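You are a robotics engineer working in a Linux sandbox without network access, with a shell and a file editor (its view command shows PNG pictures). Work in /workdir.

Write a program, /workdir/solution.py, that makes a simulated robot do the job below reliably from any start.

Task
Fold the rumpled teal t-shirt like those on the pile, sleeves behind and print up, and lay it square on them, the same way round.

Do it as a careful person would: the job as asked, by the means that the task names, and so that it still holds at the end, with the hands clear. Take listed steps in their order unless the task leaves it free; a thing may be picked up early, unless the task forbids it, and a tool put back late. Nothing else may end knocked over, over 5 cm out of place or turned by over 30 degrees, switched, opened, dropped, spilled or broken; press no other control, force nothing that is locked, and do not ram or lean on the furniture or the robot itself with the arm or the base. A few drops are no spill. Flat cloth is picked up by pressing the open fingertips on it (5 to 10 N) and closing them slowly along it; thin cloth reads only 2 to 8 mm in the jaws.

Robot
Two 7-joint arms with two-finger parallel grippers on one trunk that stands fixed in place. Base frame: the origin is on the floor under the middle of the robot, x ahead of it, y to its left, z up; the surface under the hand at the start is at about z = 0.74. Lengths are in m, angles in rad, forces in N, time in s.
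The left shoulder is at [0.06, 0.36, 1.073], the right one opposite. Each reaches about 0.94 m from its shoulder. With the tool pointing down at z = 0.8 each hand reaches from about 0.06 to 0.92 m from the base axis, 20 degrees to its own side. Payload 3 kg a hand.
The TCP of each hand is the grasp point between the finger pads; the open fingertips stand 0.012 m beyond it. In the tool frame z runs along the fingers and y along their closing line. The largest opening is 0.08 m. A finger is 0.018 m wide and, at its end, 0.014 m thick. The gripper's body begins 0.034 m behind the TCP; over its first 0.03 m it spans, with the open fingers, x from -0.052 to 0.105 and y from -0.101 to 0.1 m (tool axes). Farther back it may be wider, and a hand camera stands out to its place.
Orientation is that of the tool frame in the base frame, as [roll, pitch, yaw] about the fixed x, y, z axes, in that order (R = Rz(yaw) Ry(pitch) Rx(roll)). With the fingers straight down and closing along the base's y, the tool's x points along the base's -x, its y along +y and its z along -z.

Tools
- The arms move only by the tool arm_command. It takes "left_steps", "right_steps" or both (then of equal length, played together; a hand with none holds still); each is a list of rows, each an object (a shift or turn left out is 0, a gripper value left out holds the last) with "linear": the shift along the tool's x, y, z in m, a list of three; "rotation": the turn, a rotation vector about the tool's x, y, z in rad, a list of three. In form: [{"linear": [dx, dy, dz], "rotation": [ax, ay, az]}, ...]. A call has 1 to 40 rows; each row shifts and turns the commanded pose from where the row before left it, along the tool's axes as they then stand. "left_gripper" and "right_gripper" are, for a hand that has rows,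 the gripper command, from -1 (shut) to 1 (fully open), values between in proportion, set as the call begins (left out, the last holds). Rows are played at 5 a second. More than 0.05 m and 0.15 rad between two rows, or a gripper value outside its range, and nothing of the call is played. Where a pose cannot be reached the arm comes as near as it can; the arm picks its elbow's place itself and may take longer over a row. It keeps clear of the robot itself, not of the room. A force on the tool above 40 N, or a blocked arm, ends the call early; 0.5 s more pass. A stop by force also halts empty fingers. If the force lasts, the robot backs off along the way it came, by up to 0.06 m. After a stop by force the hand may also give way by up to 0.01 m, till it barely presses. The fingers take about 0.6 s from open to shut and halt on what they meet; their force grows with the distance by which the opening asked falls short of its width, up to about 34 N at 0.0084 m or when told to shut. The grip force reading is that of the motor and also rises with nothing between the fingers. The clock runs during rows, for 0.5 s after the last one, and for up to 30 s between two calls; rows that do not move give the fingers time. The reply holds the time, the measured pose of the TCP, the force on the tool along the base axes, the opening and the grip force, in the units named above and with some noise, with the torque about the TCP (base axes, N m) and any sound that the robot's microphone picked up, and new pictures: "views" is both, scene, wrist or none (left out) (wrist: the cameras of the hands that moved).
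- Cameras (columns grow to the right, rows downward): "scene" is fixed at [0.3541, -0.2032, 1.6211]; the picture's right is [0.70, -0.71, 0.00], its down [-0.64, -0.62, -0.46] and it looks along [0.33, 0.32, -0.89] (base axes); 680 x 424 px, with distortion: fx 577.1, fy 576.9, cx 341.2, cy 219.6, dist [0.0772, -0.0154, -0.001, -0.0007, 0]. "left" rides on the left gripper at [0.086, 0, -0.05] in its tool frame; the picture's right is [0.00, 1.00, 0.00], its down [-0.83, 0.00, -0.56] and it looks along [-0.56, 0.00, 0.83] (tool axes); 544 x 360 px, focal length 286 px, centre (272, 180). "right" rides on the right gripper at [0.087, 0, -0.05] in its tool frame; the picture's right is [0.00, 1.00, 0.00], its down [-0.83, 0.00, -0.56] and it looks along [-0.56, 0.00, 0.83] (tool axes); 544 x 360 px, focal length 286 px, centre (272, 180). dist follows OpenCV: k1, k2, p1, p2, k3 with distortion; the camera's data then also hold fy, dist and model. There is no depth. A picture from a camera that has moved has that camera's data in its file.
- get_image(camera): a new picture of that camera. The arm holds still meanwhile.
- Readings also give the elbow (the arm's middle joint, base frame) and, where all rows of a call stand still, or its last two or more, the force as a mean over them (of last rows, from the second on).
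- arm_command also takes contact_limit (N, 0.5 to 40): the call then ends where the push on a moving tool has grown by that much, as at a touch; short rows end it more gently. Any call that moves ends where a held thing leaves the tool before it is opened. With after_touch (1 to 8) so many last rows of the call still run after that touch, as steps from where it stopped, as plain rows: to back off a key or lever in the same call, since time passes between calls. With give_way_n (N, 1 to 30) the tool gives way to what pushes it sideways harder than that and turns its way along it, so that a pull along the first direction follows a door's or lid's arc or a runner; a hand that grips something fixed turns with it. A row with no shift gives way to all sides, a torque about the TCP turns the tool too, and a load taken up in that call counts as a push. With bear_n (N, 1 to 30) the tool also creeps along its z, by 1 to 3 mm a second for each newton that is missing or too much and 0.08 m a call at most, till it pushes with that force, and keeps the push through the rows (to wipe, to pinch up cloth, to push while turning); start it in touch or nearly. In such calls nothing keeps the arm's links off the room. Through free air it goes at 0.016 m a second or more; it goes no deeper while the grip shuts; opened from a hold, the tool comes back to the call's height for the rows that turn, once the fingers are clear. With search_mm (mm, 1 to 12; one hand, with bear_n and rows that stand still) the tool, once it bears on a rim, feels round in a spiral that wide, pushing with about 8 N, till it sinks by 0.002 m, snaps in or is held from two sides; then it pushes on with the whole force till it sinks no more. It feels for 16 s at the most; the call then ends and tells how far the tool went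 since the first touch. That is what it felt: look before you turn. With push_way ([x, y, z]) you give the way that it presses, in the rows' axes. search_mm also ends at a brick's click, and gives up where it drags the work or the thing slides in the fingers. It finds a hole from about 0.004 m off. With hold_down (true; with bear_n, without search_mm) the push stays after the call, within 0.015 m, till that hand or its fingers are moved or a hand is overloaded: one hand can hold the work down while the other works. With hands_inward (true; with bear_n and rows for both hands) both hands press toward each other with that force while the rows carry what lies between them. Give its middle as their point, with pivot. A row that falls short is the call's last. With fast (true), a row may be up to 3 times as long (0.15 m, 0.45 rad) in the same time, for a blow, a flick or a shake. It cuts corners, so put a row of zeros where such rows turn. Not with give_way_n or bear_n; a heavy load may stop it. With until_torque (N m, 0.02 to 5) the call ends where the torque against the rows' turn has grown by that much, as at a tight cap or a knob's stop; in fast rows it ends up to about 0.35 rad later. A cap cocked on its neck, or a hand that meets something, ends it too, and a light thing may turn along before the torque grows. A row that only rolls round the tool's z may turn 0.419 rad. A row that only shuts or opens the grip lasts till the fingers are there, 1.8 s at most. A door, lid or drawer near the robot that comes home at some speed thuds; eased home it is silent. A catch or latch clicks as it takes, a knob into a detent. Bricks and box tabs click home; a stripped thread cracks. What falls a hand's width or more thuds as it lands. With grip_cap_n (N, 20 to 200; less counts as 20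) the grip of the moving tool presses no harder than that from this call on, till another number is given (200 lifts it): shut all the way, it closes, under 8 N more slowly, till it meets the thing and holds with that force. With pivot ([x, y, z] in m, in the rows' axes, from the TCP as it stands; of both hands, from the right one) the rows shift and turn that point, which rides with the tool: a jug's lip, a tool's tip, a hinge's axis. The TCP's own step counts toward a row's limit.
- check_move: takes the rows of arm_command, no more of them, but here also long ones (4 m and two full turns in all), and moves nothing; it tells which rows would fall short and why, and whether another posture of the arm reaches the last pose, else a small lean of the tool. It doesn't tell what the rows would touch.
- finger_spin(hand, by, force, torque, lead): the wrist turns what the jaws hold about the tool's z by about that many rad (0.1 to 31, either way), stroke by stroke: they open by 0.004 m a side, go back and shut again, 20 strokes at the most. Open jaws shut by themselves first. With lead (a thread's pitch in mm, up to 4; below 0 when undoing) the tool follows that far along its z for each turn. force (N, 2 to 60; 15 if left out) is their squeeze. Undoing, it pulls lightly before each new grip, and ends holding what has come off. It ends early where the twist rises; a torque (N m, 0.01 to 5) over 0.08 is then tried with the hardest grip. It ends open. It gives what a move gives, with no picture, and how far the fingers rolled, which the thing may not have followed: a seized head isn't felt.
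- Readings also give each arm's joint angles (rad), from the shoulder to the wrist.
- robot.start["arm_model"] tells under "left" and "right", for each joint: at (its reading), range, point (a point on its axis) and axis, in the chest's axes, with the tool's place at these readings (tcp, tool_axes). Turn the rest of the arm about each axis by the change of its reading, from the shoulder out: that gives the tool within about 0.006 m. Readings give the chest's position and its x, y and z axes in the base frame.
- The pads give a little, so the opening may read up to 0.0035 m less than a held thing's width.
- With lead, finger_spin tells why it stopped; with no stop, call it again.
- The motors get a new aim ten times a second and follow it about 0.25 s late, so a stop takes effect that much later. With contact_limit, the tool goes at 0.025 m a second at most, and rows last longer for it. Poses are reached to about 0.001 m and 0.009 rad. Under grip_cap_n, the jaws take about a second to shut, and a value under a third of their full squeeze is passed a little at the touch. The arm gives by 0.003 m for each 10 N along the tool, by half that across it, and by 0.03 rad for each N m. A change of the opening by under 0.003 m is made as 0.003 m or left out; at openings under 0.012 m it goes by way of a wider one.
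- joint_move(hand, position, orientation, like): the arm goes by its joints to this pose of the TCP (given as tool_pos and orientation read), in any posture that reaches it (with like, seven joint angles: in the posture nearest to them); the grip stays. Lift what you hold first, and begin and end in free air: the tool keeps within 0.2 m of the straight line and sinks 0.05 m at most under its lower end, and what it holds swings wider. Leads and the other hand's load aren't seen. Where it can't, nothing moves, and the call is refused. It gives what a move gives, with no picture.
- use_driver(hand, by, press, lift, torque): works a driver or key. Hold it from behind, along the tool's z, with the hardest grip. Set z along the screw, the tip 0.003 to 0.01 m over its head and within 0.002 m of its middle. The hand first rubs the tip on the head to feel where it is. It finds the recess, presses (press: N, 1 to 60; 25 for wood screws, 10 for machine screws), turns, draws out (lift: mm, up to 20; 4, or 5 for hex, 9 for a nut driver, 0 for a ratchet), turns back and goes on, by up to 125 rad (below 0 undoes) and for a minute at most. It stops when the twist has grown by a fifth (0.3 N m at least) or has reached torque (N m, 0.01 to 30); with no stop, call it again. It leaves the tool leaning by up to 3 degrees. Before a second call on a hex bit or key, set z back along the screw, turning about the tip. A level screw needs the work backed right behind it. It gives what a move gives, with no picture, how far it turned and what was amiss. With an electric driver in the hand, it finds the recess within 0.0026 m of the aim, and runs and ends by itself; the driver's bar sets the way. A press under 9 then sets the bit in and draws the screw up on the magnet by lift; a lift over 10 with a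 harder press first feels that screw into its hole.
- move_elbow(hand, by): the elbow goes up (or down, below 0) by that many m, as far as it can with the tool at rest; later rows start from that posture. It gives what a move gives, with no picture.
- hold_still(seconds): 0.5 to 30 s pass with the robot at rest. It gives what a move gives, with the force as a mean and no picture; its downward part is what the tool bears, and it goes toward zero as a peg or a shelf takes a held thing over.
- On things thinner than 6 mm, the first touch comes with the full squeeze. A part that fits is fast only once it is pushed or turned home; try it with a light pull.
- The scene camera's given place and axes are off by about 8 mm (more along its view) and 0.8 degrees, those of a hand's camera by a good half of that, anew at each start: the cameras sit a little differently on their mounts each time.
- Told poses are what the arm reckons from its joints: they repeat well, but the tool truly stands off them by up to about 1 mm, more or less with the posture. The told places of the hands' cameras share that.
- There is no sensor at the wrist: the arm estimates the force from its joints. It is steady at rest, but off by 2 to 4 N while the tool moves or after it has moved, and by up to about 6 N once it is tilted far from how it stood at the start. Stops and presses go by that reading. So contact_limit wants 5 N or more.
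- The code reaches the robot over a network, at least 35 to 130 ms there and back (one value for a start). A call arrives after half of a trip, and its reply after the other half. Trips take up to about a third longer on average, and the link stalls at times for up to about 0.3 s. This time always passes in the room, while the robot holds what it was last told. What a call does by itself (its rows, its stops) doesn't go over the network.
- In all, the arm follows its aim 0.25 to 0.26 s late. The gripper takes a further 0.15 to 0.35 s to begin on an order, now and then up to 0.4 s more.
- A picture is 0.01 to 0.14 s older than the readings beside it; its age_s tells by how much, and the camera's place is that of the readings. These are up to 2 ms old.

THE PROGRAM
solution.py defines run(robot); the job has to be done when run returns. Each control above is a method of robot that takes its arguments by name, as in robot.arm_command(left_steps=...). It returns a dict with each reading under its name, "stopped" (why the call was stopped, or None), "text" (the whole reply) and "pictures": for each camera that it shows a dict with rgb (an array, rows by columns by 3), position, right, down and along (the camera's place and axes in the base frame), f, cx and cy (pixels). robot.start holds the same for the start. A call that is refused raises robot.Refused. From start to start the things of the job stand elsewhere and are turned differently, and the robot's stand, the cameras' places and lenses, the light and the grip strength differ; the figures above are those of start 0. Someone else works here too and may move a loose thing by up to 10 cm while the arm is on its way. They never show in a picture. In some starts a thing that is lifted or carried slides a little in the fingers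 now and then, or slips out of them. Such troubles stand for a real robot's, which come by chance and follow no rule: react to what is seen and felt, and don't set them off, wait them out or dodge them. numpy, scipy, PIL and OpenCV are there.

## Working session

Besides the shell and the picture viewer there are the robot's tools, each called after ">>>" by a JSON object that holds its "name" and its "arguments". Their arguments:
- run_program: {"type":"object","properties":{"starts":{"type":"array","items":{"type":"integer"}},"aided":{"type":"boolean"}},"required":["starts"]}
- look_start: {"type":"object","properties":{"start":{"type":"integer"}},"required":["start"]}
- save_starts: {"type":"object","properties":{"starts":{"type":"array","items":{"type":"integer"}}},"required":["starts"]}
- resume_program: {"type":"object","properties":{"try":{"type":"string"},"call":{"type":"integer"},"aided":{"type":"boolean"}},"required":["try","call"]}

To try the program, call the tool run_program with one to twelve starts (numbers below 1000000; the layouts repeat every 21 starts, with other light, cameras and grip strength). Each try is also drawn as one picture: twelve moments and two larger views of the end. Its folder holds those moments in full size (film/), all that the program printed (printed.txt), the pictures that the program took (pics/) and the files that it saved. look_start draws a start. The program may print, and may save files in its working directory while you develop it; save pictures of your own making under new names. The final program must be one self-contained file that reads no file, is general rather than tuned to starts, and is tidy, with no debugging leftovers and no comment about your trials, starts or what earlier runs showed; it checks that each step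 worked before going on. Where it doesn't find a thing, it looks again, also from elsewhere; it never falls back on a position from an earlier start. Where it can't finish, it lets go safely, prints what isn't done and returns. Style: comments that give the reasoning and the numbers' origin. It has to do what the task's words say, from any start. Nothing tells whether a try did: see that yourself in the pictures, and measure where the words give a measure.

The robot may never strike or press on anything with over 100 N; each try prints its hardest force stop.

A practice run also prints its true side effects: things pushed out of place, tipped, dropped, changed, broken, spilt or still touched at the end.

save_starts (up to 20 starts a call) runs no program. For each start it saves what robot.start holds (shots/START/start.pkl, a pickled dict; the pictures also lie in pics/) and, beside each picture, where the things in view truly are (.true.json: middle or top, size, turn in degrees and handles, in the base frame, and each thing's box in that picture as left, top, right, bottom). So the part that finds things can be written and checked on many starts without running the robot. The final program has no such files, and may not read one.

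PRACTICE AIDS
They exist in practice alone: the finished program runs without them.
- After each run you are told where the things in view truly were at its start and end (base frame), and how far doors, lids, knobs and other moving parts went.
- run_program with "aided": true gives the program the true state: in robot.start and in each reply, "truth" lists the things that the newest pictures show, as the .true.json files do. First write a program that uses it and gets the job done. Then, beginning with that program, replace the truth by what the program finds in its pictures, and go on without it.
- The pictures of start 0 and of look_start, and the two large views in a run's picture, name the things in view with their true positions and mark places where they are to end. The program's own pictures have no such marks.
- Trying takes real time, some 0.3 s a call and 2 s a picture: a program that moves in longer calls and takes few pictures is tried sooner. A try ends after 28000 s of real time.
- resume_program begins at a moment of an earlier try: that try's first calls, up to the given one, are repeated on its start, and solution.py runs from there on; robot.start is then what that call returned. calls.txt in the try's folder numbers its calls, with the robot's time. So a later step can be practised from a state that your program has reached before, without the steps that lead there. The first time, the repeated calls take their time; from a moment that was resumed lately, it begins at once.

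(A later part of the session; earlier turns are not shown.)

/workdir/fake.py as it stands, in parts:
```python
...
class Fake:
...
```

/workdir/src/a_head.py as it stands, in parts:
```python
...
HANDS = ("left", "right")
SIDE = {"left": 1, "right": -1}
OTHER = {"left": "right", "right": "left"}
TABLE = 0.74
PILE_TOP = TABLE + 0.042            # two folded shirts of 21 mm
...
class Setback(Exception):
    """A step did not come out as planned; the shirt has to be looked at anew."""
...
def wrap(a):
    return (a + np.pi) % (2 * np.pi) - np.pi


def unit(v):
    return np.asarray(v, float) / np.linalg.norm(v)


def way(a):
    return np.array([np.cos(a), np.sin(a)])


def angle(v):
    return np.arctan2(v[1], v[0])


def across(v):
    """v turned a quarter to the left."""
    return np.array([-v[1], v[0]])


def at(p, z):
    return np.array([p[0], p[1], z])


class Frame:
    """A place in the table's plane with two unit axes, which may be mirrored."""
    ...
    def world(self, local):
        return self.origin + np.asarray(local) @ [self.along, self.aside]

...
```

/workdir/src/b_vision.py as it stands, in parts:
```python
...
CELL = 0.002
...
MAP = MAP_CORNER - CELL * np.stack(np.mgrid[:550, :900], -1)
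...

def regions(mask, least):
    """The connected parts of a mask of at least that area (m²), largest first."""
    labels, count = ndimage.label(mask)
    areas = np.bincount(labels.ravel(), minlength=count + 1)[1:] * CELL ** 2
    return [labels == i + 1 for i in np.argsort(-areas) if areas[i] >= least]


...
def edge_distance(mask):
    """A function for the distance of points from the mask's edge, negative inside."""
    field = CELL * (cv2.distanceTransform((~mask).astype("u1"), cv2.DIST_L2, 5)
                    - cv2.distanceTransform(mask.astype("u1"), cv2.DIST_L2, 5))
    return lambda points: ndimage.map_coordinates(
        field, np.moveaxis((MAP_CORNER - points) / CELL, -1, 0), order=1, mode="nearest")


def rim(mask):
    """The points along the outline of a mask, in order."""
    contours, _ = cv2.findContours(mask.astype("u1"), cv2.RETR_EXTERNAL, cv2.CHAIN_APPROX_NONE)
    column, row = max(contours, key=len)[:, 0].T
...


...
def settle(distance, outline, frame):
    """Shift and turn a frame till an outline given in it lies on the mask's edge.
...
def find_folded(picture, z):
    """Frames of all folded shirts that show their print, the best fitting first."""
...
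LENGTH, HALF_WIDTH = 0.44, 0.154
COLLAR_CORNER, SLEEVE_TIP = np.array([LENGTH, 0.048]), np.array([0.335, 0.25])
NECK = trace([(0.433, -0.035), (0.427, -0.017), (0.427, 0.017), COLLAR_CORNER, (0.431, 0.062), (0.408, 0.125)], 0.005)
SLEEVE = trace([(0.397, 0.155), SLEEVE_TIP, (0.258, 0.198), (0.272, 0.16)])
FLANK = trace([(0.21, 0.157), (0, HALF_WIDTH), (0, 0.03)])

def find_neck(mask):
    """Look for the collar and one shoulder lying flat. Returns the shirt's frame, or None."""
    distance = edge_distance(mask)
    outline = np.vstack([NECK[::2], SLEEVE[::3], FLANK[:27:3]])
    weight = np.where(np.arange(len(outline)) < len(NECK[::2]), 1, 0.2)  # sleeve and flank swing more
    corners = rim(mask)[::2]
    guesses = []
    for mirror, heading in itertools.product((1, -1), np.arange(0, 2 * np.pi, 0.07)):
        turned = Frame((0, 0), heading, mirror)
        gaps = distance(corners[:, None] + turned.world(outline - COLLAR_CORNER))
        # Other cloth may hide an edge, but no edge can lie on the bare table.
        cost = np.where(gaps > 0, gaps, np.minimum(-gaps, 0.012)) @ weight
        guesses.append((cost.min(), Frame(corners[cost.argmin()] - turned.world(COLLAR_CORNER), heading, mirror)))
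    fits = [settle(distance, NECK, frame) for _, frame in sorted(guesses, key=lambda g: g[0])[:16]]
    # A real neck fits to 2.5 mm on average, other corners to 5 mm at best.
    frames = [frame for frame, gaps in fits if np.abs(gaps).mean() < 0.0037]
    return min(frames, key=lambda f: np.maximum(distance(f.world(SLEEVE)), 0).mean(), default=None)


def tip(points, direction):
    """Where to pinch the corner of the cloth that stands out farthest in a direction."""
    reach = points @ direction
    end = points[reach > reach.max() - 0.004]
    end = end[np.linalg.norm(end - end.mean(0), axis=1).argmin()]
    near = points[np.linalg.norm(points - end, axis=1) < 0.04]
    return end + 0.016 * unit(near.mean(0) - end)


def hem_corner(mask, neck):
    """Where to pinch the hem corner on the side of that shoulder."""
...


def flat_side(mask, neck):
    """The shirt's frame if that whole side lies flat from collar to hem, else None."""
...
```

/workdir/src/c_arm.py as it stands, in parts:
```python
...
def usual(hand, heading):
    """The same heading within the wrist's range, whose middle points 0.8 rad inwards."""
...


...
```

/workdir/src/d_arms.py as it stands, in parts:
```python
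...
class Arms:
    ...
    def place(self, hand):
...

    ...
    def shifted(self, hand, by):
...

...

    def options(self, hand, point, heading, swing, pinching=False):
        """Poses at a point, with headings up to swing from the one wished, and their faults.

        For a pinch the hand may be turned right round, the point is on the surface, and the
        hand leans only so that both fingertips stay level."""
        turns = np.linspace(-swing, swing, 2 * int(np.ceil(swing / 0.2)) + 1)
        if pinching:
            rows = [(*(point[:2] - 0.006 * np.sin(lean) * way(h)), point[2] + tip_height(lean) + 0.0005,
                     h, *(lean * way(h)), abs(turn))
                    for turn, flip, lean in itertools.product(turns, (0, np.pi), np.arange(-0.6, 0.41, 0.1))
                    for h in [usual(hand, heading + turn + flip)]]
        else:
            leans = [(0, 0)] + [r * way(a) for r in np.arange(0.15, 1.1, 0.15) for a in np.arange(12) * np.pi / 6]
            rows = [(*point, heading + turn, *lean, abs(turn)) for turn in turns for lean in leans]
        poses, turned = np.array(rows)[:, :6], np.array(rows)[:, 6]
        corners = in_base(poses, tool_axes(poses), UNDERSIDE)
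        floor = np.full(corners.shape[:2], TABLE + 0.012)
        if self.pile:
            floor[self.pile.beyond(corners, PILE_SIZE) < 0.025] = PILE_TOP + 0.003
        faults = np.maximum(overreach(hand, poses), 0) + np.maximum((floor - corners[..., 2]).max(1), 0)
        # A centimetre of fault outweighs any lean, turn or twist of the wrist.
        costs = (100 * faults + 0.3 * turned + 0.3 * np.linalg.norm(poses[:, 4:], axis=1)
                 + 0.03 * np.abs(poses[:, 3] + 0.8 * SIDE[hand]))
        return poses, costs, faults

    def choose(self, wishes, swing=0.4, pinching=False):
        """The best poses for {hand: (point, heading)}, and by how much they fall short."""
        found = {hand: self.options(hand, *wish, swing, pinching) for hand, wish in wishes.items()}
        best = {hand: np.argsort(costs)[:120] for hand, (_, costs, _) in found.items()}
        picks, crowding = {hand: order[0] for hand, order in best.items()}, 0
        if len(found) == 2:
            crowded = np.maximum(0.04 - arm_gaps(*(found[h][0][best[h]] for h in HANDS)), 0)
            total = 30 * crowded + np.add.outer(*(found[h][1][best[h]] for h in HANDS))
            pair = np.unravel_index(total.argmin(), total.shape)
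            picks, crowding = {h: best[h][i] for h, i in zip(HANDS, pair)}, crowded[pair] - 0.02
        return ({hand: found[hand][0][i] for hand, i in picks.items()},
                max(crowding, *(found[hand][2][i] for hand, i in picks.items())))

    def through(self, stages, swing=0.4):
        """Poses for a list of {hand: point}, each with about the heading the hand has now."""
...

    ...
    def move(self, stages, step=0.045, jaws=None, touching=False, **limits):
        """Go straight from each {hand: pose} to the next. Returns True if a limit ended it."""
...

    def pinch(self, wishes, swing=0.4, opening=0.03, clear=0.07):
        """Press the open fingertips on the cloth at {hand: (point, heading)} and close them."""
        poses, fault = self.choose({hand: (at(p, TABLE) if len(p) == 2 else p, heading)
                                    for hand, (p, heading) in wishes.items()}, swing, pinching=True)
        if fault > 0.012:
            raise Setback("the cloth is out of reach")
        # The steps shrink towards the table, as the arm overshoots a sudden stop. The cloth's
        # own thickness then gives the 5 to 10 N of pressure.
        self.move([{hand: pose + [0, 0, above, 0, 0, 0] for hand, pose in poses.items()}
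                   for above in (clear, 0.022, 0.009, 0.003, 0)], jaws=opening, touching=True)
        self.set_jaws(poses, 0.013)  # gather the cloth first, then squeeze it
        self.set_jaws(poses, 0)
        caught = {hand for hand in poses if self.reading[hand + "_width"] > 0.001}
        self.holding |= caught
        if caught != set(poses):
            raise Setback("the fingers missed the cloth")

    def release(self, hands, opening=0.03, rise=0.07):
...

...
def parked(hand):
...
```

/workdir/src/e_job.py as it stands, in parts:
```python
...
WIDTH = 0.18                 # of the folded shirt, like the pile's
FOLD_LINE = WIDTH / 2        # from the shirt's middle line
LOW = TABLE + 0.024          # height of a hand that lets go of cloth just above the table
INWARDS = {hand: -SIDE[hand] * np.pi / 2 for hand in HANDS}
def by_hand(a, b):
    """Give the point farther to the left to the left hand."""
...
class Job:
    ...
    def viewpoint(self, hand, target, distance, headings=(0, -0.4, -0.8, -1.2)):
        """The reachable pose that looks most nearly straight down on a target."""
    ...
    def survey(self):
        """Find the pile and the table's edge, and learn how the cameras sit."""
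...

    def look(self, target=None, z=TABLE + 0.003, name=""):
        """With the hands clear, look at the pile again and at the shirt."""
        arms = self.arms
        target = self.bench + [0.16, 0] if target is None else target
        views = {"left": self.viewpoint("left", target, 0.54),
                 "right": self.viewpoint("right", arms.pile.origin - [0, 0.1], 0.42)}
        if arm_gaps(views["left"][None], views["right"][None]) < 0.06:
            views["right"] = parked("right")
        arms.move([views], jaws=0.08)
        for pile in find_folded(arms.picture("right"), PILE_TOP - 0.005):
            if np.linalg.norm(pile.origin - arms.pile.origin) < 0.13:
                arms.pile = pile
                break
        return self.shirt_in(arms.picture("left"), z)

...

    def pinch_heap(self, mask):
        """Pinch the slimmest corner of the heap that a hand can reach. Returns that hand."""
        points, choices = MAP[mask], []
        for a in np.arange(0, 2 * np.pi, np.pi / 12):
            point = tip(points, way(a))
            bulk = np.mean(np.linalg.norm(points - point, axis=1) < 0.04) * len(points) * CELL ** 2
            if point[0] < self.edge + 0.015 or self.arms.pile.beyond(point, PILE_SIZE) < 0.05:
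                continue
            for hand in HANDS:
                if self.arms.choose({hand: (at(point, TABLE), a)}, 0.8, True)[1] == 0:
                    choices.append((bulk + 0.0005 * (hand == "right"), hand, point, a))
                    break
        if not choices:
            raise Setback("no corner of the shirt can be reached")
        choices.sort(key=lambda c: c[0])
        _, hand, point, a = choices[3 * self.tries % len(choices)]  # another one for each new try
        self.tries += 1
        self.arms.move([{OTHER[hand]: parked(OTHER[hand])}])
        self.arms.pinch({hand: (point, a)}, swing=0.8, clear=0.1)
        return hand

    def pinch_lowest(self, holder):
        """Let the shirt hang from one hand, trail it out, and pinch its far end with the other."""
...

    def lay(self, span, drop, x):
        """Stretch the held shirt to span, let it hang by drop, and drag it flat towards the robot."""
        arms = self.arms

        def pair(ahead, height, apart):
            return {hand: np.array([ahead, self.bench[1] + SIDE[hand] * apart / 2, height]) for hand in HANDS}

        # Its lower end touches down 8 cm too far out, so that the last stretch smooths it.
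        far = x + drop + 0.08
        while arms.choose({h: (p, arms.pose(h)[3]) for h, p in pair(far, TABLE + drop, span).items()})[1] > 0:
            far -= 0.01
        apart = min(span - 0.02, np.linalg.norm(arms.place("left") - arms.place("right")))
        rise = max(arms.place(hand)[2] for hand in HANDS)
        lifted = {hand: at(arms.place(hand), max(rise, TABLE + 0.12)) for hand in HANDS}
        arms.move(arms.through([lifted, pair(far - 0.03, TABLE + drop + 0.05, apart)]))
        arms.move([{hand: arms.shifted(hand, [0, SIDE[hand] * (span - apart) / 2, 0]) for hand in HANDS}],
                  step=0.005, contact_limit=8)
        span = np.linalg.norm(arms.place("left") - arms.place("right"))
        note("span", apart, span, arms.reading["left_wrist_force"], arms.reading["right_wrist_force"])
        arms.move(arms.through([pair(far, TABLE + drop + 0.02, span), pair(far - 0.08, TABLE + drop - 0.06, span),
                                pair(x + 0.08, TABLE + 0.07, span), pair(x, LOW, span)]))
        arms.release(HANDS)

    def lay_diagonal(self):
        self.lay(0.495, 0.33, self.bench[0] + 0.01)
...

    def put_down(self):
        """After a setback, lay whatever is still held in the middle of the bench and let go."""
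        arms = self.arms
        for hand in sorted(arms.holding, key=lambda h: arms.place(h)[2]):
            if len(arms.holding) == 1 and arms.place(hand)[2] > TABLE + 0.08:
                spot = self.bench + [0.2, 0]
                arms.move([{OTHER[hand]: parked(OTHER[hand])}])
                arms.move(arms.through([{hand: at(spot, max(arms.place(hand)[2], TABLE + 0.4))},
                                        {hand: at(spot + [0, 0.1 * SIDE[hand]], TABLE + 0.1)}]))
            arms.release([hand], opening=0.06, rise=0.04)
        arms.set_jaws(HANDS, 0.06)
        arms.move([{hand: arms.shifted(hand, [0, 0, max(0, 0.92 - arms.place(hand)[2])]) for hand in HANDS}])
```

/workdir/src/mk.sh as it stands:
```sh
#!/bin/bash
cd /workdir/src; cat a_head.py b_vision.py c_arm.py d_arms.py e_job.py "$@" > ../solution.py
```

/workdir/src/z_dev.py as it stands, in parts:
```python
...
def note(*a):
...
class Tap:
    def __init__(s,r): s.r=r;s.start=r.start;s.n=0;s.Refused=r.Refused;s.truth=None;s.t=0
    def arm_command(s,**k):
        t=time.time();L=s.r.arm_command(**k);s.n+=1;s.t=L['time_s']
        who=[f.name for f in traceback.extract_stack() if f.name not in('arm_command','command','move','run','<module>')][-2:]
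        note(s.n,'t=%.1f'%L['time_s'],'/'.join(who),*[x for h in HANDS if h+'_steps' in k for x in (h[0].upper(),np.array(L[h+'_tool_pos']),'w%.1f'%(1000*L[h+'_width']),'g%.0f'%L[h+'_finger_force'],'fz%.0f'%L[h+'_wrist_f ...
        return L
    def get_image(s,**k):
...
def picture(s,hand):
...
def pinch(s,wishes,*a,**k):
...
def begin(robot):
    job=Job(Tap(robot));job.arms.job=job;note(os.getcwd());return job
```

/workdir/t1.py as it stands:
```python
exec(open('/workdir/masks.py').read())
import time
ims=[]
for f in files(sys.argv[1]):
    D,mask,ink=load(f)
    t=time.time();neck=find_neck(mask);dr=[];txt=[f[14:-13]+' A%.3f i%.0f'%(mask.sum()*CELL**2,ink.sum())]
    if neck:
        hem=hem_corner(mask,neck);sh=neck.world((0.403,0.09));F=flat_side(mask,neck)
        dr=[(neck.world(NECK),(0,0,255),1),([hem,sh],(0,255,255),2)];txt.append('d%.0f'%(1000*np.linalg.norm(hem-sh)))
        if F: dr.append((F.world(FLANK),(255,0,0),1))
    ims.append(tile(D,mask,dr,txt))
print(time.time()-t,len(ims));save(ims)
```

View /workdir/m.png

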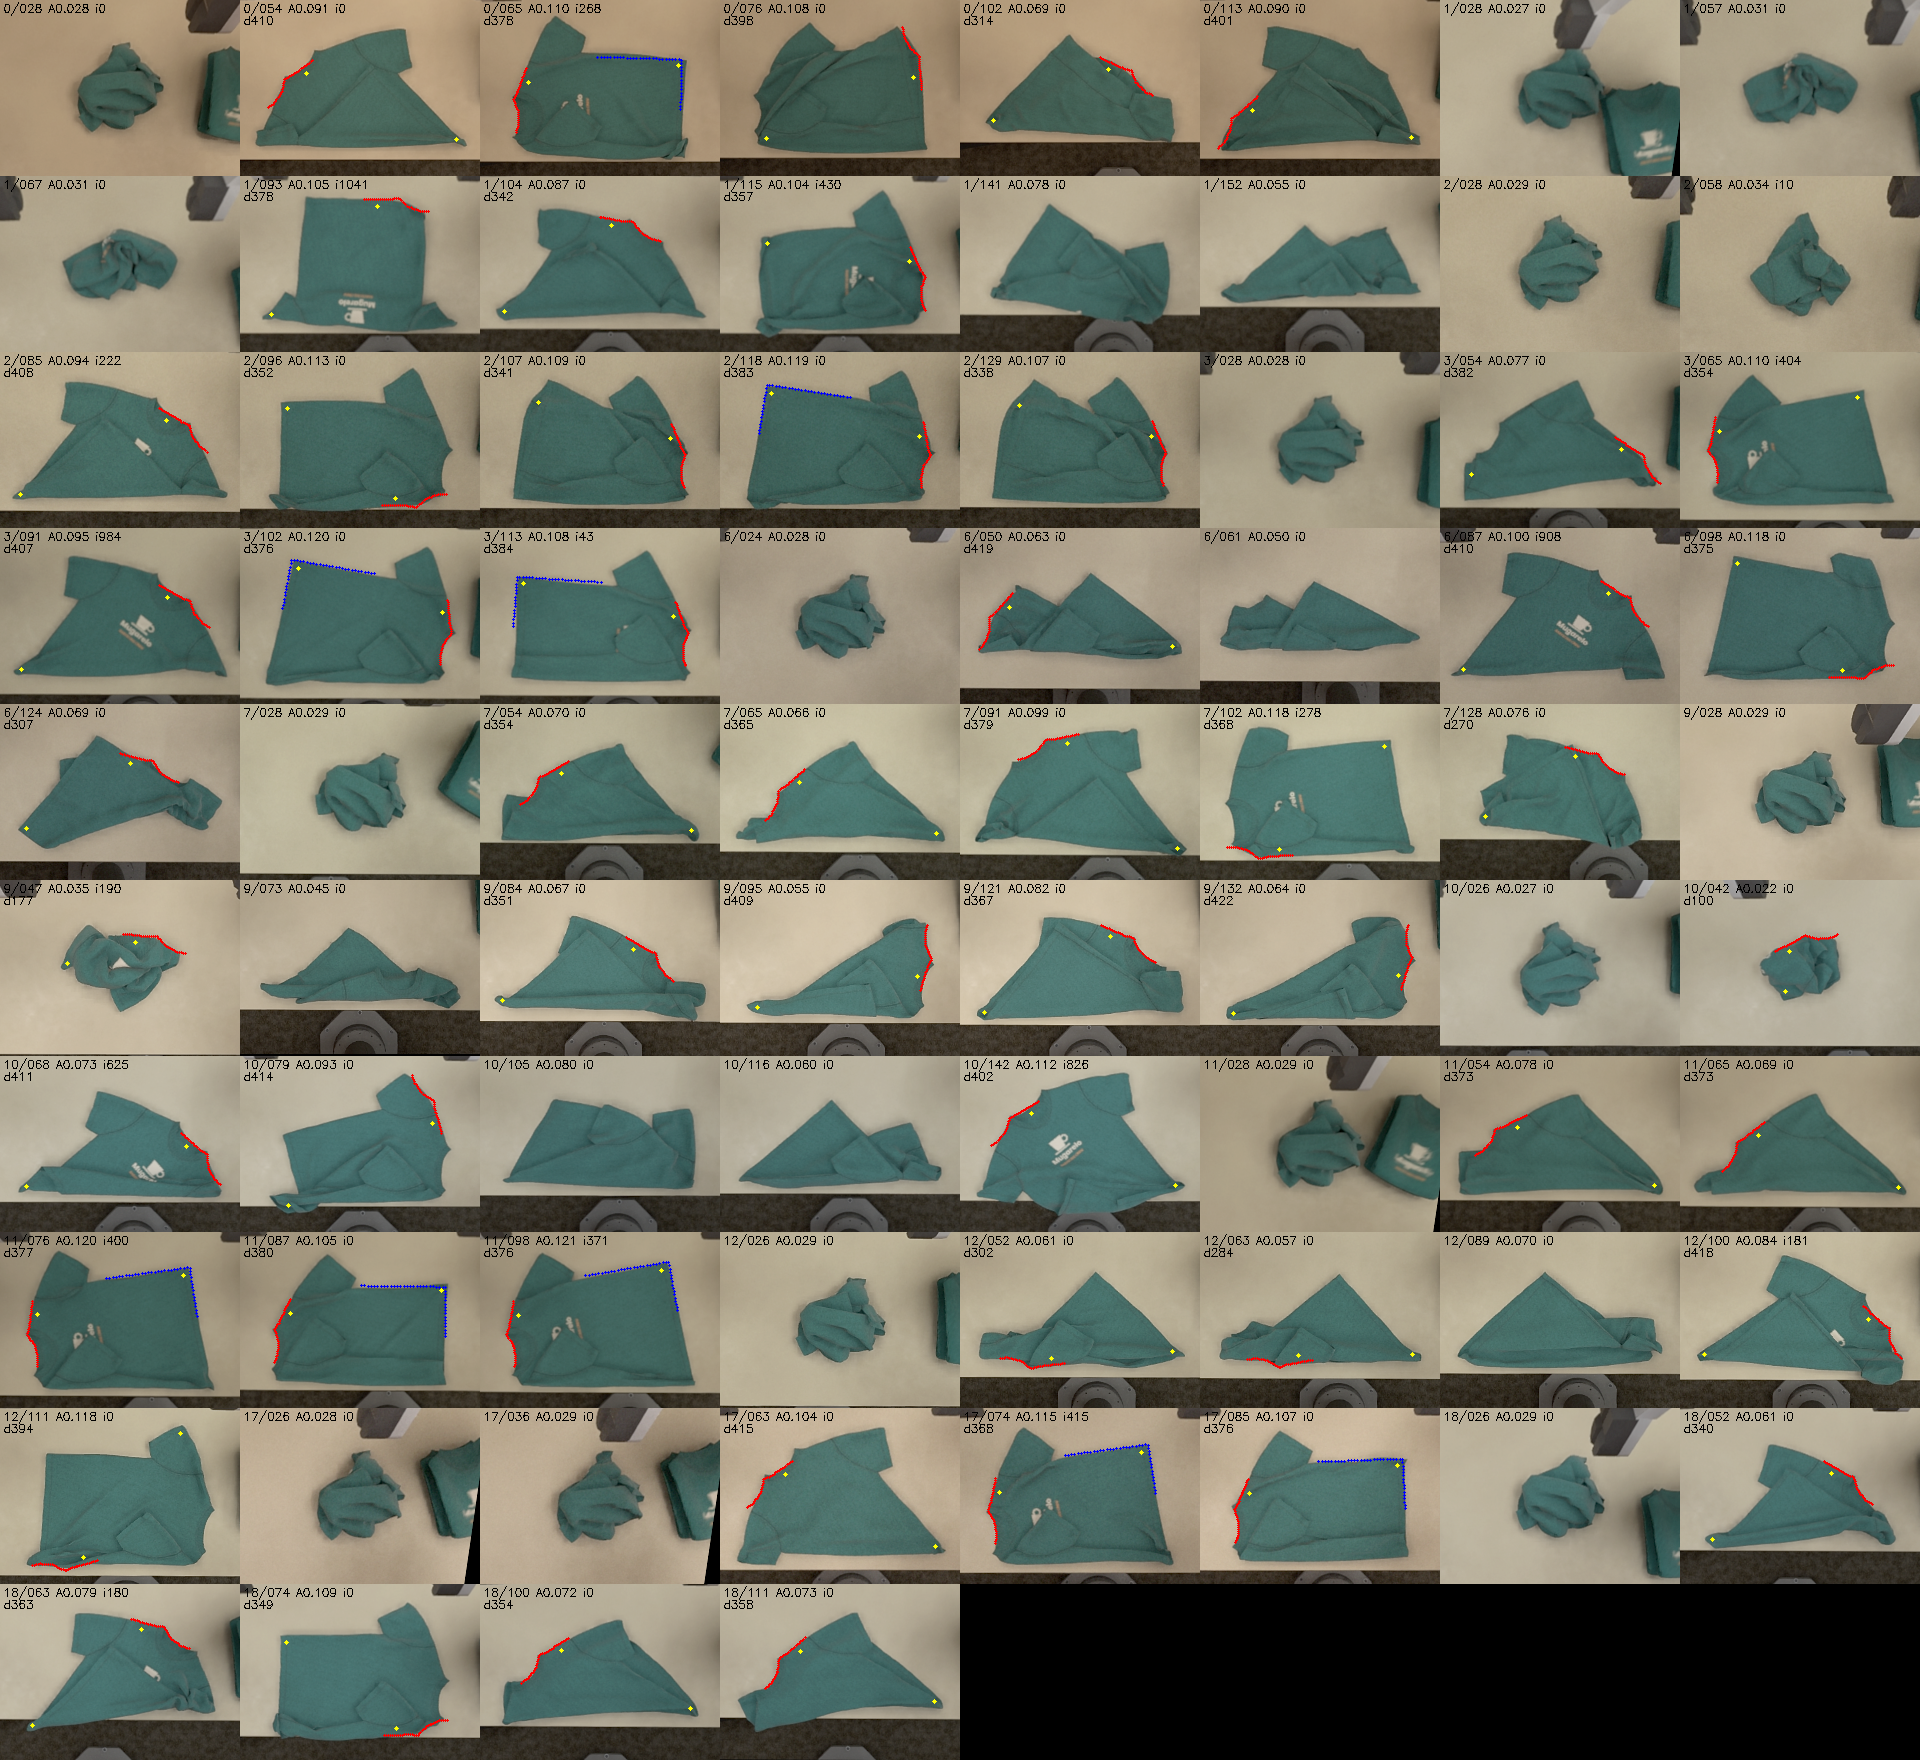

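```bash
cd /workdir; python3 - <<'EOF'
s=open('src/b_vision.py').read()
i=s.index("def find_neck");j=s.index("def tip(")
s=s[:i]+'''def find_neck(mask):
    """Look for the collar and the far shoulder lying flat. Returns the shirt's frame, or None."""
    distance = edge_distance(mask)
    neck, rest = NECK[::2], np.vstack([SLEEVE[::2], FLANK[:27:3]])

    def misfit(frame, shifts):
        # Other cloth may hide an edge, but no edge can lie on the bare table. Sleeve and flank
        # swing about more than the neck, so they count for less.
        costs = [np.where(gaps > 0, gaps, np.minimum(-gaps, 0.012)).mean(-1)
                 for gaps in (distance(shifts + frame.world(part)) for part in (neck, rest))]
        return costs[0] + 0.15 * costs[1]

    corners, fits = rim(mask)[::2, None], []
    for mirror, aside in itertools.product((1, -1), np.arange(-1.2, 1.2, 0.1)):
        turned = Frame((0, 0), aside - mirror * np.pi / 2, mirror)
        shifts = corners - turned.world(COLLAR_CORNER)
        guess = Frame(shifts[misfit(turned, shifts).argmin(), 0], turned.heading, mirror)
        fits.append(settle(distance, NECK, guess)[0])
    frame = min(fits, key=lambda f: misfit(f, 0))
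    frame.score = misfit(frame, 0)
    return frame


'''+s[j:]
open('src/b_vision.py','w').write(s)
s=open('t1.py').read()
s=s.replace("txt.append('d%.0f'%(1000*np.linalg.norm(hem-sh)))","txt.append('d%.0f s%.1f'%(1000*np.linalg.norm(hem-sh),1000*neck.score))")
open('t1.py','w').write(s)
EOF
python3 t1.py '011_*/*spread_l'
```

```text
0.39124155044555664 76
```

View /workdir/m.png

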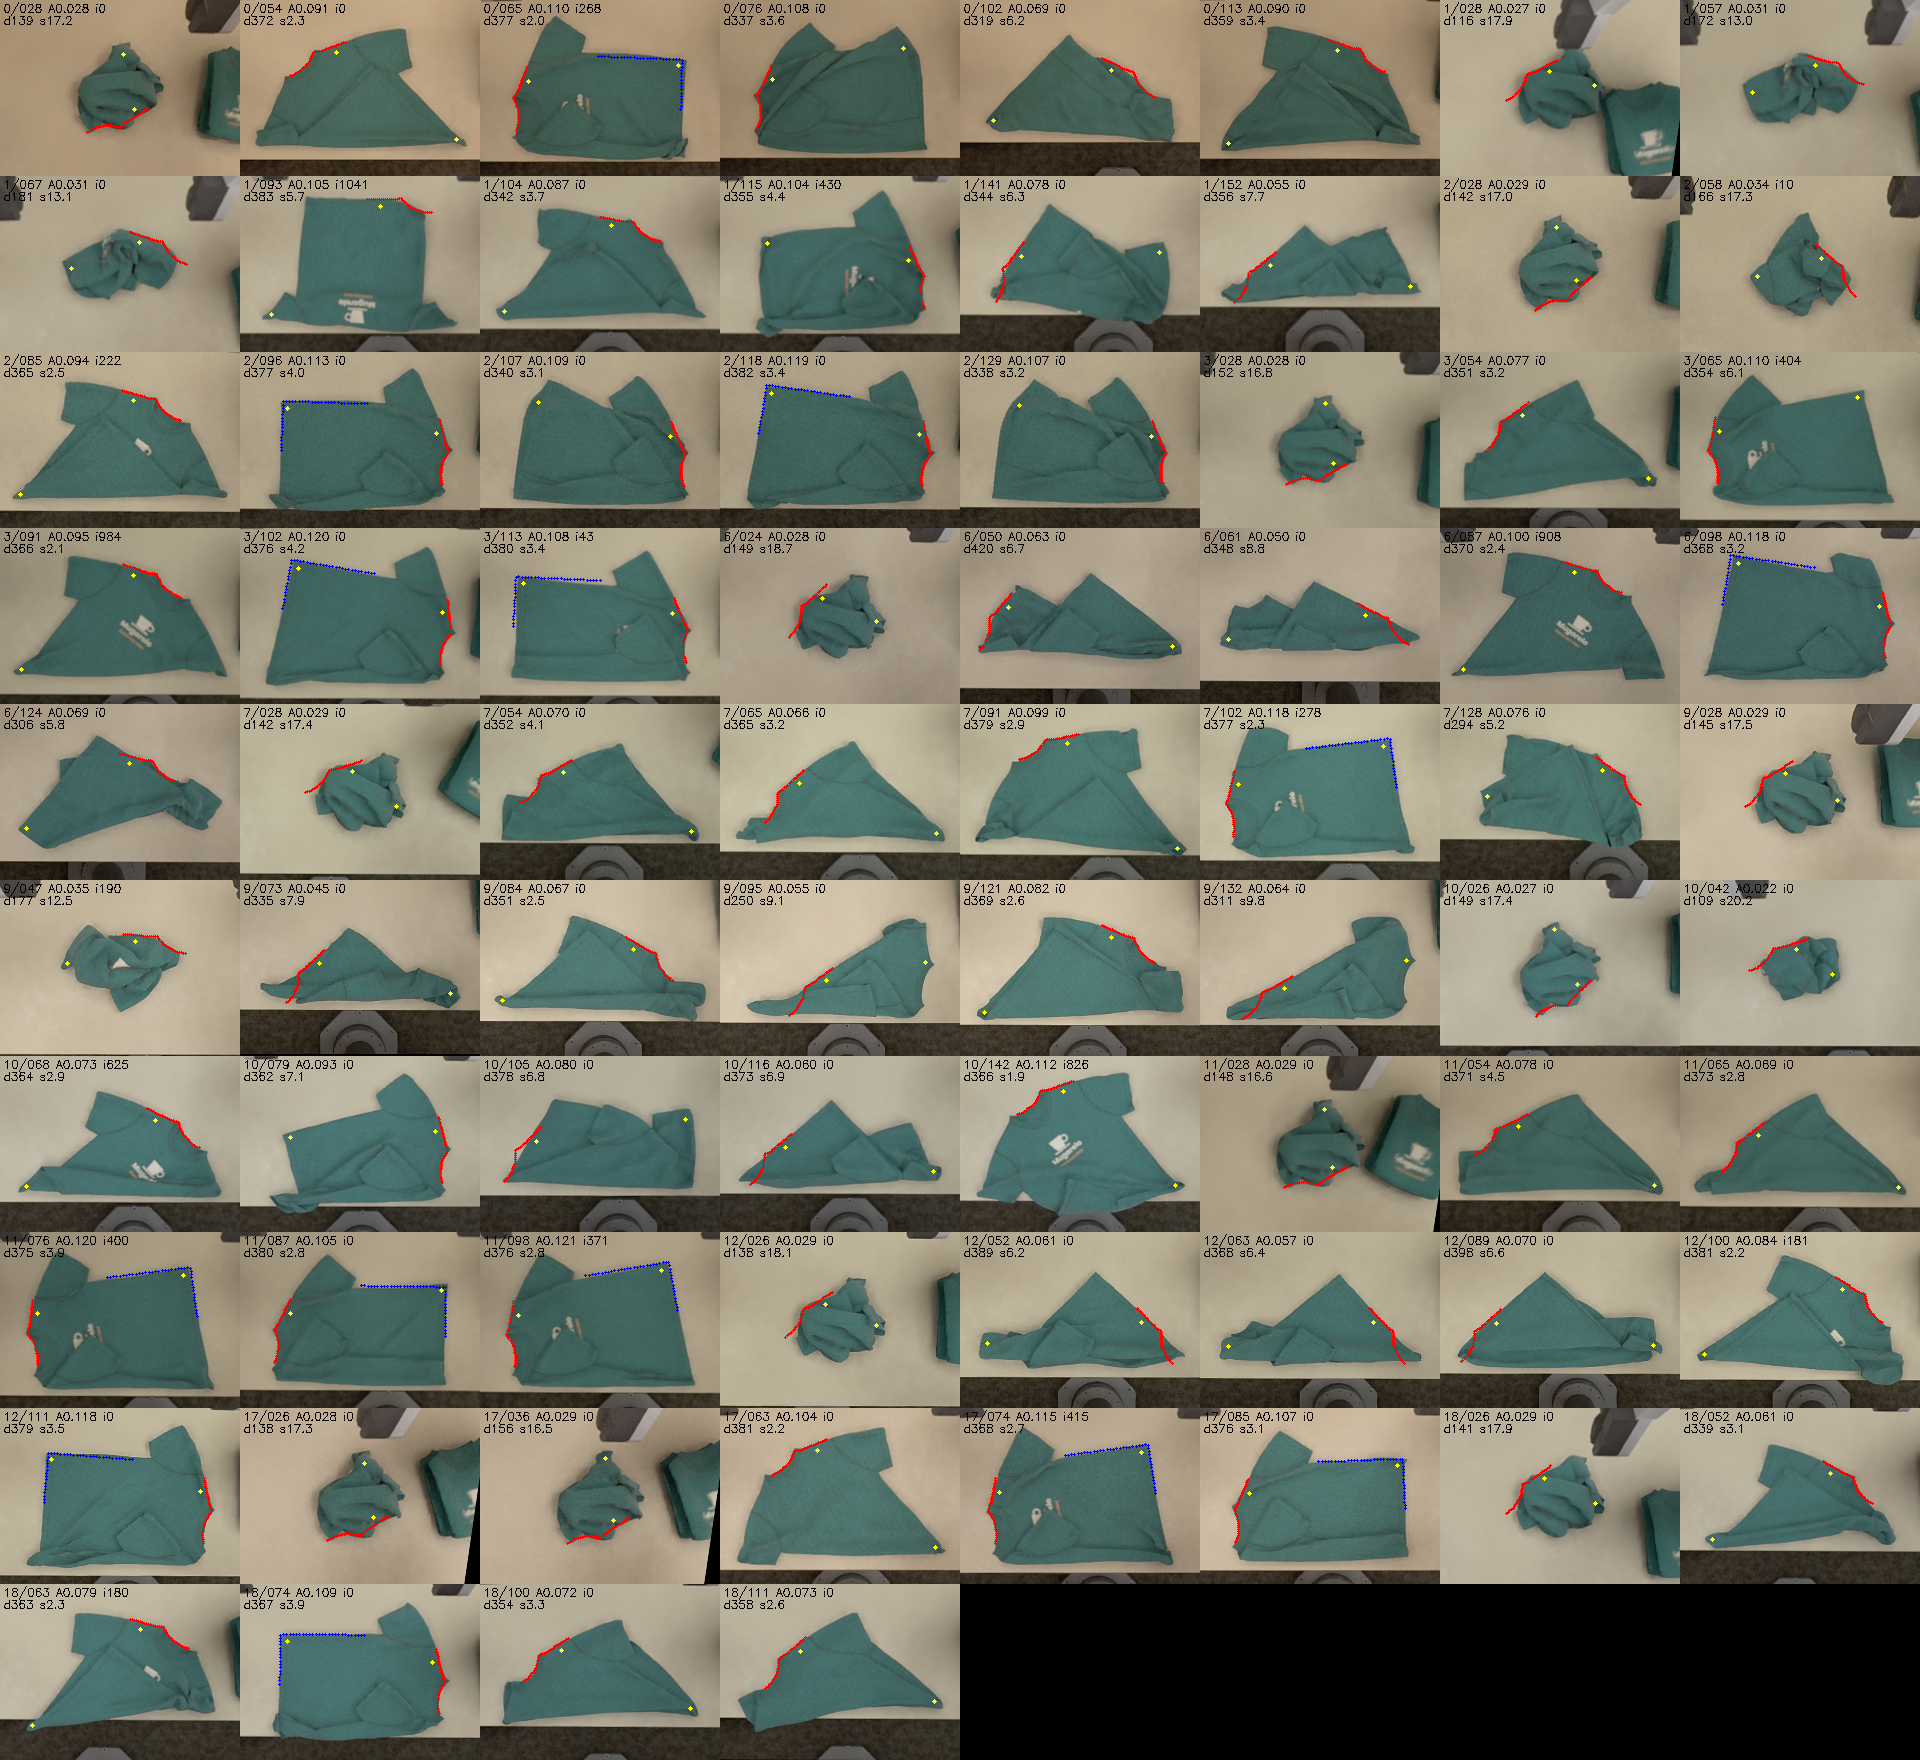

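```bash
cd /workdir; python3 - <<'EOF'
s=open('src/b_vision.py').read()
s=s.replace('''def find_neck(mask):''','''def find_neck(mask, tolerance):''').replace('''    frame.score = misfit(frame, 0)
    return frame
''','''    return frame if misfit(frame, 0) < tolerance else None
''')
s+='''

def rectangle(mask, towards):
    """Frame, size and filled share of the rectangle round a mask, its first axis about towards."""
    outline = rim(mask)
    turned = min((Frame((0, 0), angle(towards) + turn) for turn in np.arange(-0.5, 0.5, 0.01)),
                 key=lambda frame: np.ptp(frame.local(outline), axis=0).prod())
    local = turned.local(outline)
    size = np.ptp(local, axis=0) + CELL
    middle = turned.world((local.min(0) + local.max(0)) / 2)
    return Frame(middle, turned.heading), size, area(mask) / size.prod()
'''
s=s.replace('''def regions(mask, least):''','''def area(mask):
    return mask.sum() * CELL ** 2


def regions(mask, least):''')
open('src/b_vision.py','w').write(s)

s=open('src/d_arms.py').read()
s=s.replace("def options(self, hand, point, heading, swing, pinching=False):","def options(self, hand, point, heading, swing, pinching, flips):")
s=s.replace("itertools.product(turns, (0, np.pi), np.arange","itertools.product(turns, flips, np.arange")
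s=s.replace("def choose(self, wishes, swing=0.4, pinching=False):","def choose(self, wishes, swing=0.4, pinching=False, flips=(0, np.pi)):")
s=s.replace("self.options(hand, *wish, swing, pinching)","self.options(hand, *wish, swing, pinching, flips)")
s=s.replace("def pinch(self, wishes, swing=0.4, opening=0.03, clear=0.07):","def pinch(self, wishes, swing=0.4, opening=0.03, clear=0.07, flips=(0, np.pi)):")
s=s.replace("for hand, (p, heading) in wishes.items()}, swing, pinching=True)","for hand, (p, heading) in wishes.items()}, swing, True, flips)")
open('src/d_arms.py','w').write(s)

s=open('src/e_job.py').read()
s=s.replace('def look(self, target=None, z=TABLE + 0.003, name=""):','def look(self, target=None, z=TABLE + 0.003):')
s=s.replace('''    def pinch_heap(self, mask):
        """Pinch the slimmest corner of the heap that a hand can reach. Returns that hand."""
        points, choices = MAP[mask], []
        for a in np.arange(0, 2 * np.pi, np.pi / 12):''','''    def pinch_corner(self, mask, directions):
        """Pinch the slimmest corner that stands out in one of the directions. Returns the hand."""
        points, choices = MAP[mask], []
        for a in directions:''')
i=s.index("        arms.release(HANDS)\n\n    def lay_diagonal");j=s.index("    def put_down")
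s=s[:i]+'''
    def shake_out(self, mask, laid):
        """Get hold of a hem corner and the opposite sleeve, and lay the shirt down by them.

        Whatever is held, the end that hangs lowest is a corner; the end that hangs lowest from
        that corner lies diagonally opposite. A laid shirt shows a corner at its far side."""
        if laid:
            holder = self.pinch_corner(mask, [0])
        else:
            first = self.pinch_corner(mask, np.arange(0, 2 * np.pi, np.pi / 12))
            holder = self.pinch_lowest(first)
            self.arms.release([first], opening=0.08, rise=0.05)
        self.pinch_lowest(holder)
        self.lay(0.495, self.bench[0] + 0.01)
        self.arms.release(HANDS)

    def turn_over(self, mask, neck, tuck):
        """Lift the far side by hem corner and shoulder, and lay the shirt down turned over.

        The shoulder is held on the fold line, so its sleeve comes to lie on top and the other
        side falls open. With tuck, the hem corner is then folded in over the same line. Both
        grips are at seams: elsewhere the fingers may take only the upper of the two layers."""
        arms = self.arms
        corner = hem_corner(mask, neck)
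        grips = by_hand(corner, neck.world((0.403, FOLD_LINE)))
        line = angle(grips["left"] - grips["right"]) - np.pi / 2
        arms.pinch({hand: (grips[hand], line + INWARDS[hand]) for hand in HANDS})
        self.lay(0.397, self.bench[0])
        if tuck:
            hem_hand = "left" if grips["left"] is corner else "right"
            pivot = arms.place(OTHER[hem_hand])[:2]
            held = arms.place(hem_hand)[:2] - pivot
            slant = np.arcsin((HALF_WIDTH - 0.011 - FOLD_LINE) / np.linalg.norm(held))
            self.fold(pivot, across(way(angle(held) - SIDE[hem_hand] * slant)), LOW)
        arms.release(HANDS)

    def near_fold(self, mask, shirt):
        """How far off the middle line the near side lies at hem and shoulder, or None if askew."""
        along, aside = shirt.local(rim(mask)).T
        edge = (aside < 0) & (along > 0.03) & (along < 0.38)
        line = np.polyfit(along[edge], aside[edge], 1)
        ends, bulge = np.polyval(line, [0, 0.42]), np.abs(np.polyval(line, along[edge]) - aside[edge]).max()
        note("near", ends, bulge)
        return ends if np.abs(ends + FOLD_LINE).max() < 0.022 and bulge < 0.015 else None

    def spread(self):
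        """Get the shirt flat on its print, with its near side folded in."""
        last = None
        for _ in range(14):
            mask, ink = self.look()
            # A flat neck fits within 4.5 mm, other outlines by 5 mm at best. A shirt that has
            # just been turned over is known to show its neck, if a little bent.
            neck = last and find_neck(mask, 0.005 if last == "shaken" else 0.008)
            shirt = neck and flat_side(mask, neck)
            print_up = area(ink) > 0.0002
            note("fit", last, bool(neck), bool(shirt), area(ink), area(mask))
            if shirt and last == "tucked" and not print_up:
                ends = self.near_fold(mask, shirt)
                if ends is not None:
                    return mask, neck, shirt, ends
            if neck:
                # The near sleeve can hide the whole print, so only a print that is seen counts.
                tuck = bool(shirt) and print_up
                self.turn_over(mask, neck, tuck)
                last = "tucked" if tuck else "turned"
            else:
                self.shake_out(mask, laid=last == "shaken")
                last = "shaken"
        raise Setback("the shirt would not lie flat")

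    # -- folding

    def fold(self, line, normal, height, arch=0.7):
        """Carry what the hands hold over a line in an arch, to its mirror image."""
        arms = self.arms
        held = {hand: arms.place(hand) for hand in arms.holding}
        out = {hand: (p[:2] - line) @ normal for hand, p in held.items()}
        stages = [{hand: at(p[:2] - normal * out[hand] * (1 - np.cos(a)),
                            p[2] + (height - p[2]) * a / np.pi + arch * abs(out[hand]) * np.sin(a))
                   for hand, p in held.items()} for a in np.linspace(0, np.pi, 6)[1:]]
        arms.move(arms.through(stages), step=0.03)

    def fold_far_side(self, mask, neck, shirt, ends):
        """Fold flank and sleeve in, to the pile's width from the near fold."""
        hem, top = shirt.world([(0, ends[0] + WIDTH), (0.42, ends[1] + WIDTH)])
        points = MAP[mask]
        sleeve = tip(points[shirt.local(points)[:, 0] > 0.24], shirt.aside)
        for short in np.arange(0, 0.05, 0.01):  # take the sleeve farther in if its tip is out of reach
            grips = by_hand(hem_corner(mask, neck), sleeve - short * shirt.aside)
            line = angle(grips["left"] - grips["right"]) - np.pi / 2
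            wishes = {hand: (at(grips[hand], TABLE), line + INWARDS[hand]) for hand in HANDS}
            if self.arms.choose(wishes, 0.8, True)[1] <= 0:
                break
        self.arms.pinch(wishes, swing=0.8)
        self.fold(hem, across(unit(top - hem)), LOW + 0.004)
        self.arms.release(HANDS)

    def fold_in_half(self, strip, size, both=True):
        """Fold the collar end over onto the hem, which brings the print up."""
        arms = self.arms
        crease = strip.world((-0.008, 0))  # the hem is to end under the sloping shoulders
        if both:
            corners = [strip.world((size[0] / 2 - 0.045, side * (size[1] / 2 - 0.024))) for side in (1, -1)]

            def fault(grips):
                return sum(arms.choose({hand: (at(p - travel * strip.along, TABLE), strip.heading + np.pi / 2)
                                        for hand, p in grips.items()}, 0.4, True)[1] for travel in (0, 0.35))

            grips = min((dict(zip(HANDS, c)) for c in (corners, corners[::-1])),
                        key=lambda g: fault(g) + 0.002 * (g["left"] - g["right"]) @ strip.aside)
        else:
            middle = strip.world((size[0] / 2 - 0.04, 0))
            hand = "left" if strip.origin[1] > 0 else "right"
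            grips = {hand: middle}
            arms.move([{OTHER[hand]: parked(OTHER[hand])}])
        wishes = {hand: (at(p, TABLE + 0.001), strip.heading + np.pi / 2) for hand, p in grips.items()}
        if both:
            poses = arms.choose(wishes, 0.4, True)[0]
            arms.move([{hand: poses[hand] + [0, 0.14 * SIDE[hand], 0.14, 0, 0, 0] for hand in HANDS}])
        arms.pinch(wishes, swing=0.4 * both, opening=0.036)
        self.fold(crease, strip.along, LOW + 0.012, arch=0.8)
        arms.release(grips)
        arms.move([{hand: arms.shifted(hand, [0, 0.12 * SIDE[hand], 0.05]) for hand in grips}])

    def stack(self, packet, size, level=TABLE, opening=0.05, inset=0.015, press=0.003):
        """Lift the folded shirt by the middle of its fold, and drag it flat onto the pile."""
        arms = self.arms
        grip = at(packet.world((inset - size[0] / 2, 0)), level + press)
        hand = "right" if arms.choose({"right": (grip, packet.heading + INWARDS["right"])}, 0, True, [0])[1] == 0 else "left"
        arms.move([{OTHER[hand]: parked(OTHER[hand])}])
        arms.pinch({hand: (grip, packet.heading + INWARDS[hand])}, swing=0, opening=opening, flips=[0])
        hang = size[0] - inset
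        arms.move(arms.through([{hand: at(grip[:2] + ahead * hang * packet.along, level + up)}
                                for ahead, up in ((0.1, 0.09), (0.4, 0.18), (0.8, hang + 0.09))], swing=0), step=0.03)
        note("hanging", arms.reading[hand + "_width"])
        end = inset - size[0] / 2
        heading = usual(hand, arms.pile.heading + INWARDS[hand])
        path = [(hang + 0.05, hang + 0.04), (hang + 0.04, hang - 0.015), (hang, hang - 0.03), (0.07, 0.07), (0, 0.028)]
        stages = [arms.choose({hand: (at(arms.pile.world((end + ahead, 0)), PILE_TOP + up), heading)}, 0)[0]
                  for ahead, up in path]
        arms.move(stages[:1], step=0.03)
        self.peek(OTHER[hand])
        arms.move(stages[1:], step=0.02)
        arms.release([hand], opening=opening)

    def peek(self, hand):
        pass

'''+s[j:]
s=s.replace('''    def lay(self, span, drop, x):
        """Stretch the held shirt to span, let it hang by drop, and drag it flat towards the robot."""
        arms = self.arms
''','''    def lay(self, span, x):
        """Stretch the held shirt to span, let it hang, and drag it flat towards the robot up to x."""
        arms = self.arms
        drop = FOLD_LINE + SLEEVE_TIP[1]
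''')
open('src/e_job.py','w').write(s)
EOF
cat > src/x1.py <<'EOF'
def peek(job,hand):
    job.arms.robot.get_image(camera='scene')
Job.peek=peek
def top_view(job,tag):
    arms=job.arms
    arms.move([{'left':parked('left'),'right':job.viewpoint('right',arms.pile.origin,0.42)}],jaws=0.08)
    p=arms.picture('right');F=find_folded(p,PILE_TOP+0.012)
    note('top',tag,[(arms.pile.local(f.origin),wrap(f.heading-arms.pile.heading)) for f in F])
    T=[t for t in arms.robot.truth or [] if t['name']=='teal t-shirt']
    for t in T: note('truth',{k:v for k,v in t.items() if k!='box'})
    arms.robot.get_image(camera='scene')
    return F
def halve(job,toward,both):
    for k in range(3):
        mask,ink=job.look()
        strip,size,fill=rectangle(mask,toward);note('strip',size,fill,area(ink))
        try:
            job.fold_in_half(strip,size,both);break
        except Setback as e:
            note('SETBACK',e);job.put_down()
    mask,ink=job.look(z=TABLE+0.012)
    packet,size,fill=rectangle(mask,-strip.along);note('packet',size,fill,area(ink))
    return packet,size
def run(robot):
    job=begin(robot);st=int(os.getcwd().split('start')[1].split('_')[0])
    try:
        if robot.start['time_s']>0:
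            job.survey();pickle.dump((job.arms.pile.origin,job.arms.pile.heading,job.arms.mount_error,job.edge,job.bench),open('/workdir/state_%d.pkl'%st,'wb'))
            packet,size=halve(job,np.array([0,1.]),True)
            job.stack(packet,size);top_view(job,0)
            return
        v=[2,10,12,6,17,18,0,9,3,7,11,1].index(st)
        job.survey();note('edge',job.edge,'bench',job.bench)
        pickle.dump((job.arms.pile.origin,job.arms.pile.heading,job.arms.mount_error,job.edge,job.bench),open('state.pkl','wb'))
        for i in range(4):
            try:
                S=job.spread();break
            except Setback as e:
                note('SETBACK',e);job.put_down()
        job.fold_far_side(*S)
        packet,size=halve(job,S[2].along,v%2==0)
        job.stack(packet,size,**[dict(),dict(opening=0.07,inset=0.025),dict(opening=0.036,inset=0.012,press=0.002)][v%3]);top_view(job,0)
    except Exception:
        note(traceback.format_exc())
EOF
python3 - <<'EOF'
s=open('/workdir/src/z_dev.py').read()
s=s.replace("        t=time.time();L=s.r.arm_command(**k)","        if s.t>s.cap and not s.job.arms.holding and 'spread' in [f.name for f in traceback.extract_stack()]: raise RuntimeError('cap')\n        t=time.time();L=s.r.arm_command(**k)")
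s=s.replace("s.truth=None;s.t=0","s.truth=None;s.t=0;s.cap=300").replace("job.arms.job=job;","job.arms.job=job.arms.robot.job=job;")
open('/workdir/src/z_dev.py','w').write(s)
EOF
cd src; ./mk.sh z_dev.py x1.py; cd ..; grep -n "get_image\|^9[0-9]" runs/011_start17/calls.txt | tail -12 | cut -c1-150
cat > t2.py <<'EOF'
# kinematic check of the folding steps on stored pictures
exec(open('/workdir/fake.py').read().split("run(Fake(")[0])
R=Fake(int(sys.argv[1]),[]);job=begin(R);job.survey();arms=job.arms
class A:
    pass
def show(): os.system('tail -n +30 log.txt | cut -c1-190')
c=job.bench+[0.11,0]
for along in (1,-1):
  for both in (True,False):
    note('=====',along,both)
    try:
        strip=Frame(c,along*(np.pi/2+0.13));job.look();job.fold_in_half(strip,np.array([0.435,0.18]),both)
        job.look();packet=Frame(strip.world((-0.115,0)),strip.heading+np.pi);job.stack(packet,np.array([0.228,0.18]))
    except Setback as e: note('SETBACK',e);arms.holding.clear()
show()
EOF
python3 t2.py 0 | head -70
```

```text
74:74 177.8 s get_image
84:84 206.6 s get_image
85:85 206.8 s get_image
90:90 225.4 s arm_command
91:91 226.4 s arm_command
92:92 230.2 s arm_command
93:93 230.3 s get_image
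94:94 230.5 s get_image
95:95 235.9 s arm_command
96:96 238.4 s arm_command
97:97 244.2 s arm_command
98:98 250.0 s arm_commandTraceback (most recent call last):
  File "/workdir/t2.py", line 13, in <module>
    job.look();packet=Frame(strip.world((-0.115,0)),strip.heading+np.pi);job.stack(packet,np.array([0.228,0.18]))
                                                                         ~~~~~~~~~^^^^^^^^^^^^^^^^^^^^^^^^^^^^^^^
  File "<string>", line 841, in stack
  File "<string>", line 894, in peek
  File "<string>", line 875, in get_image
  File "<string>", line 23, in get_image
KeyError: 'scene_orientation'
```

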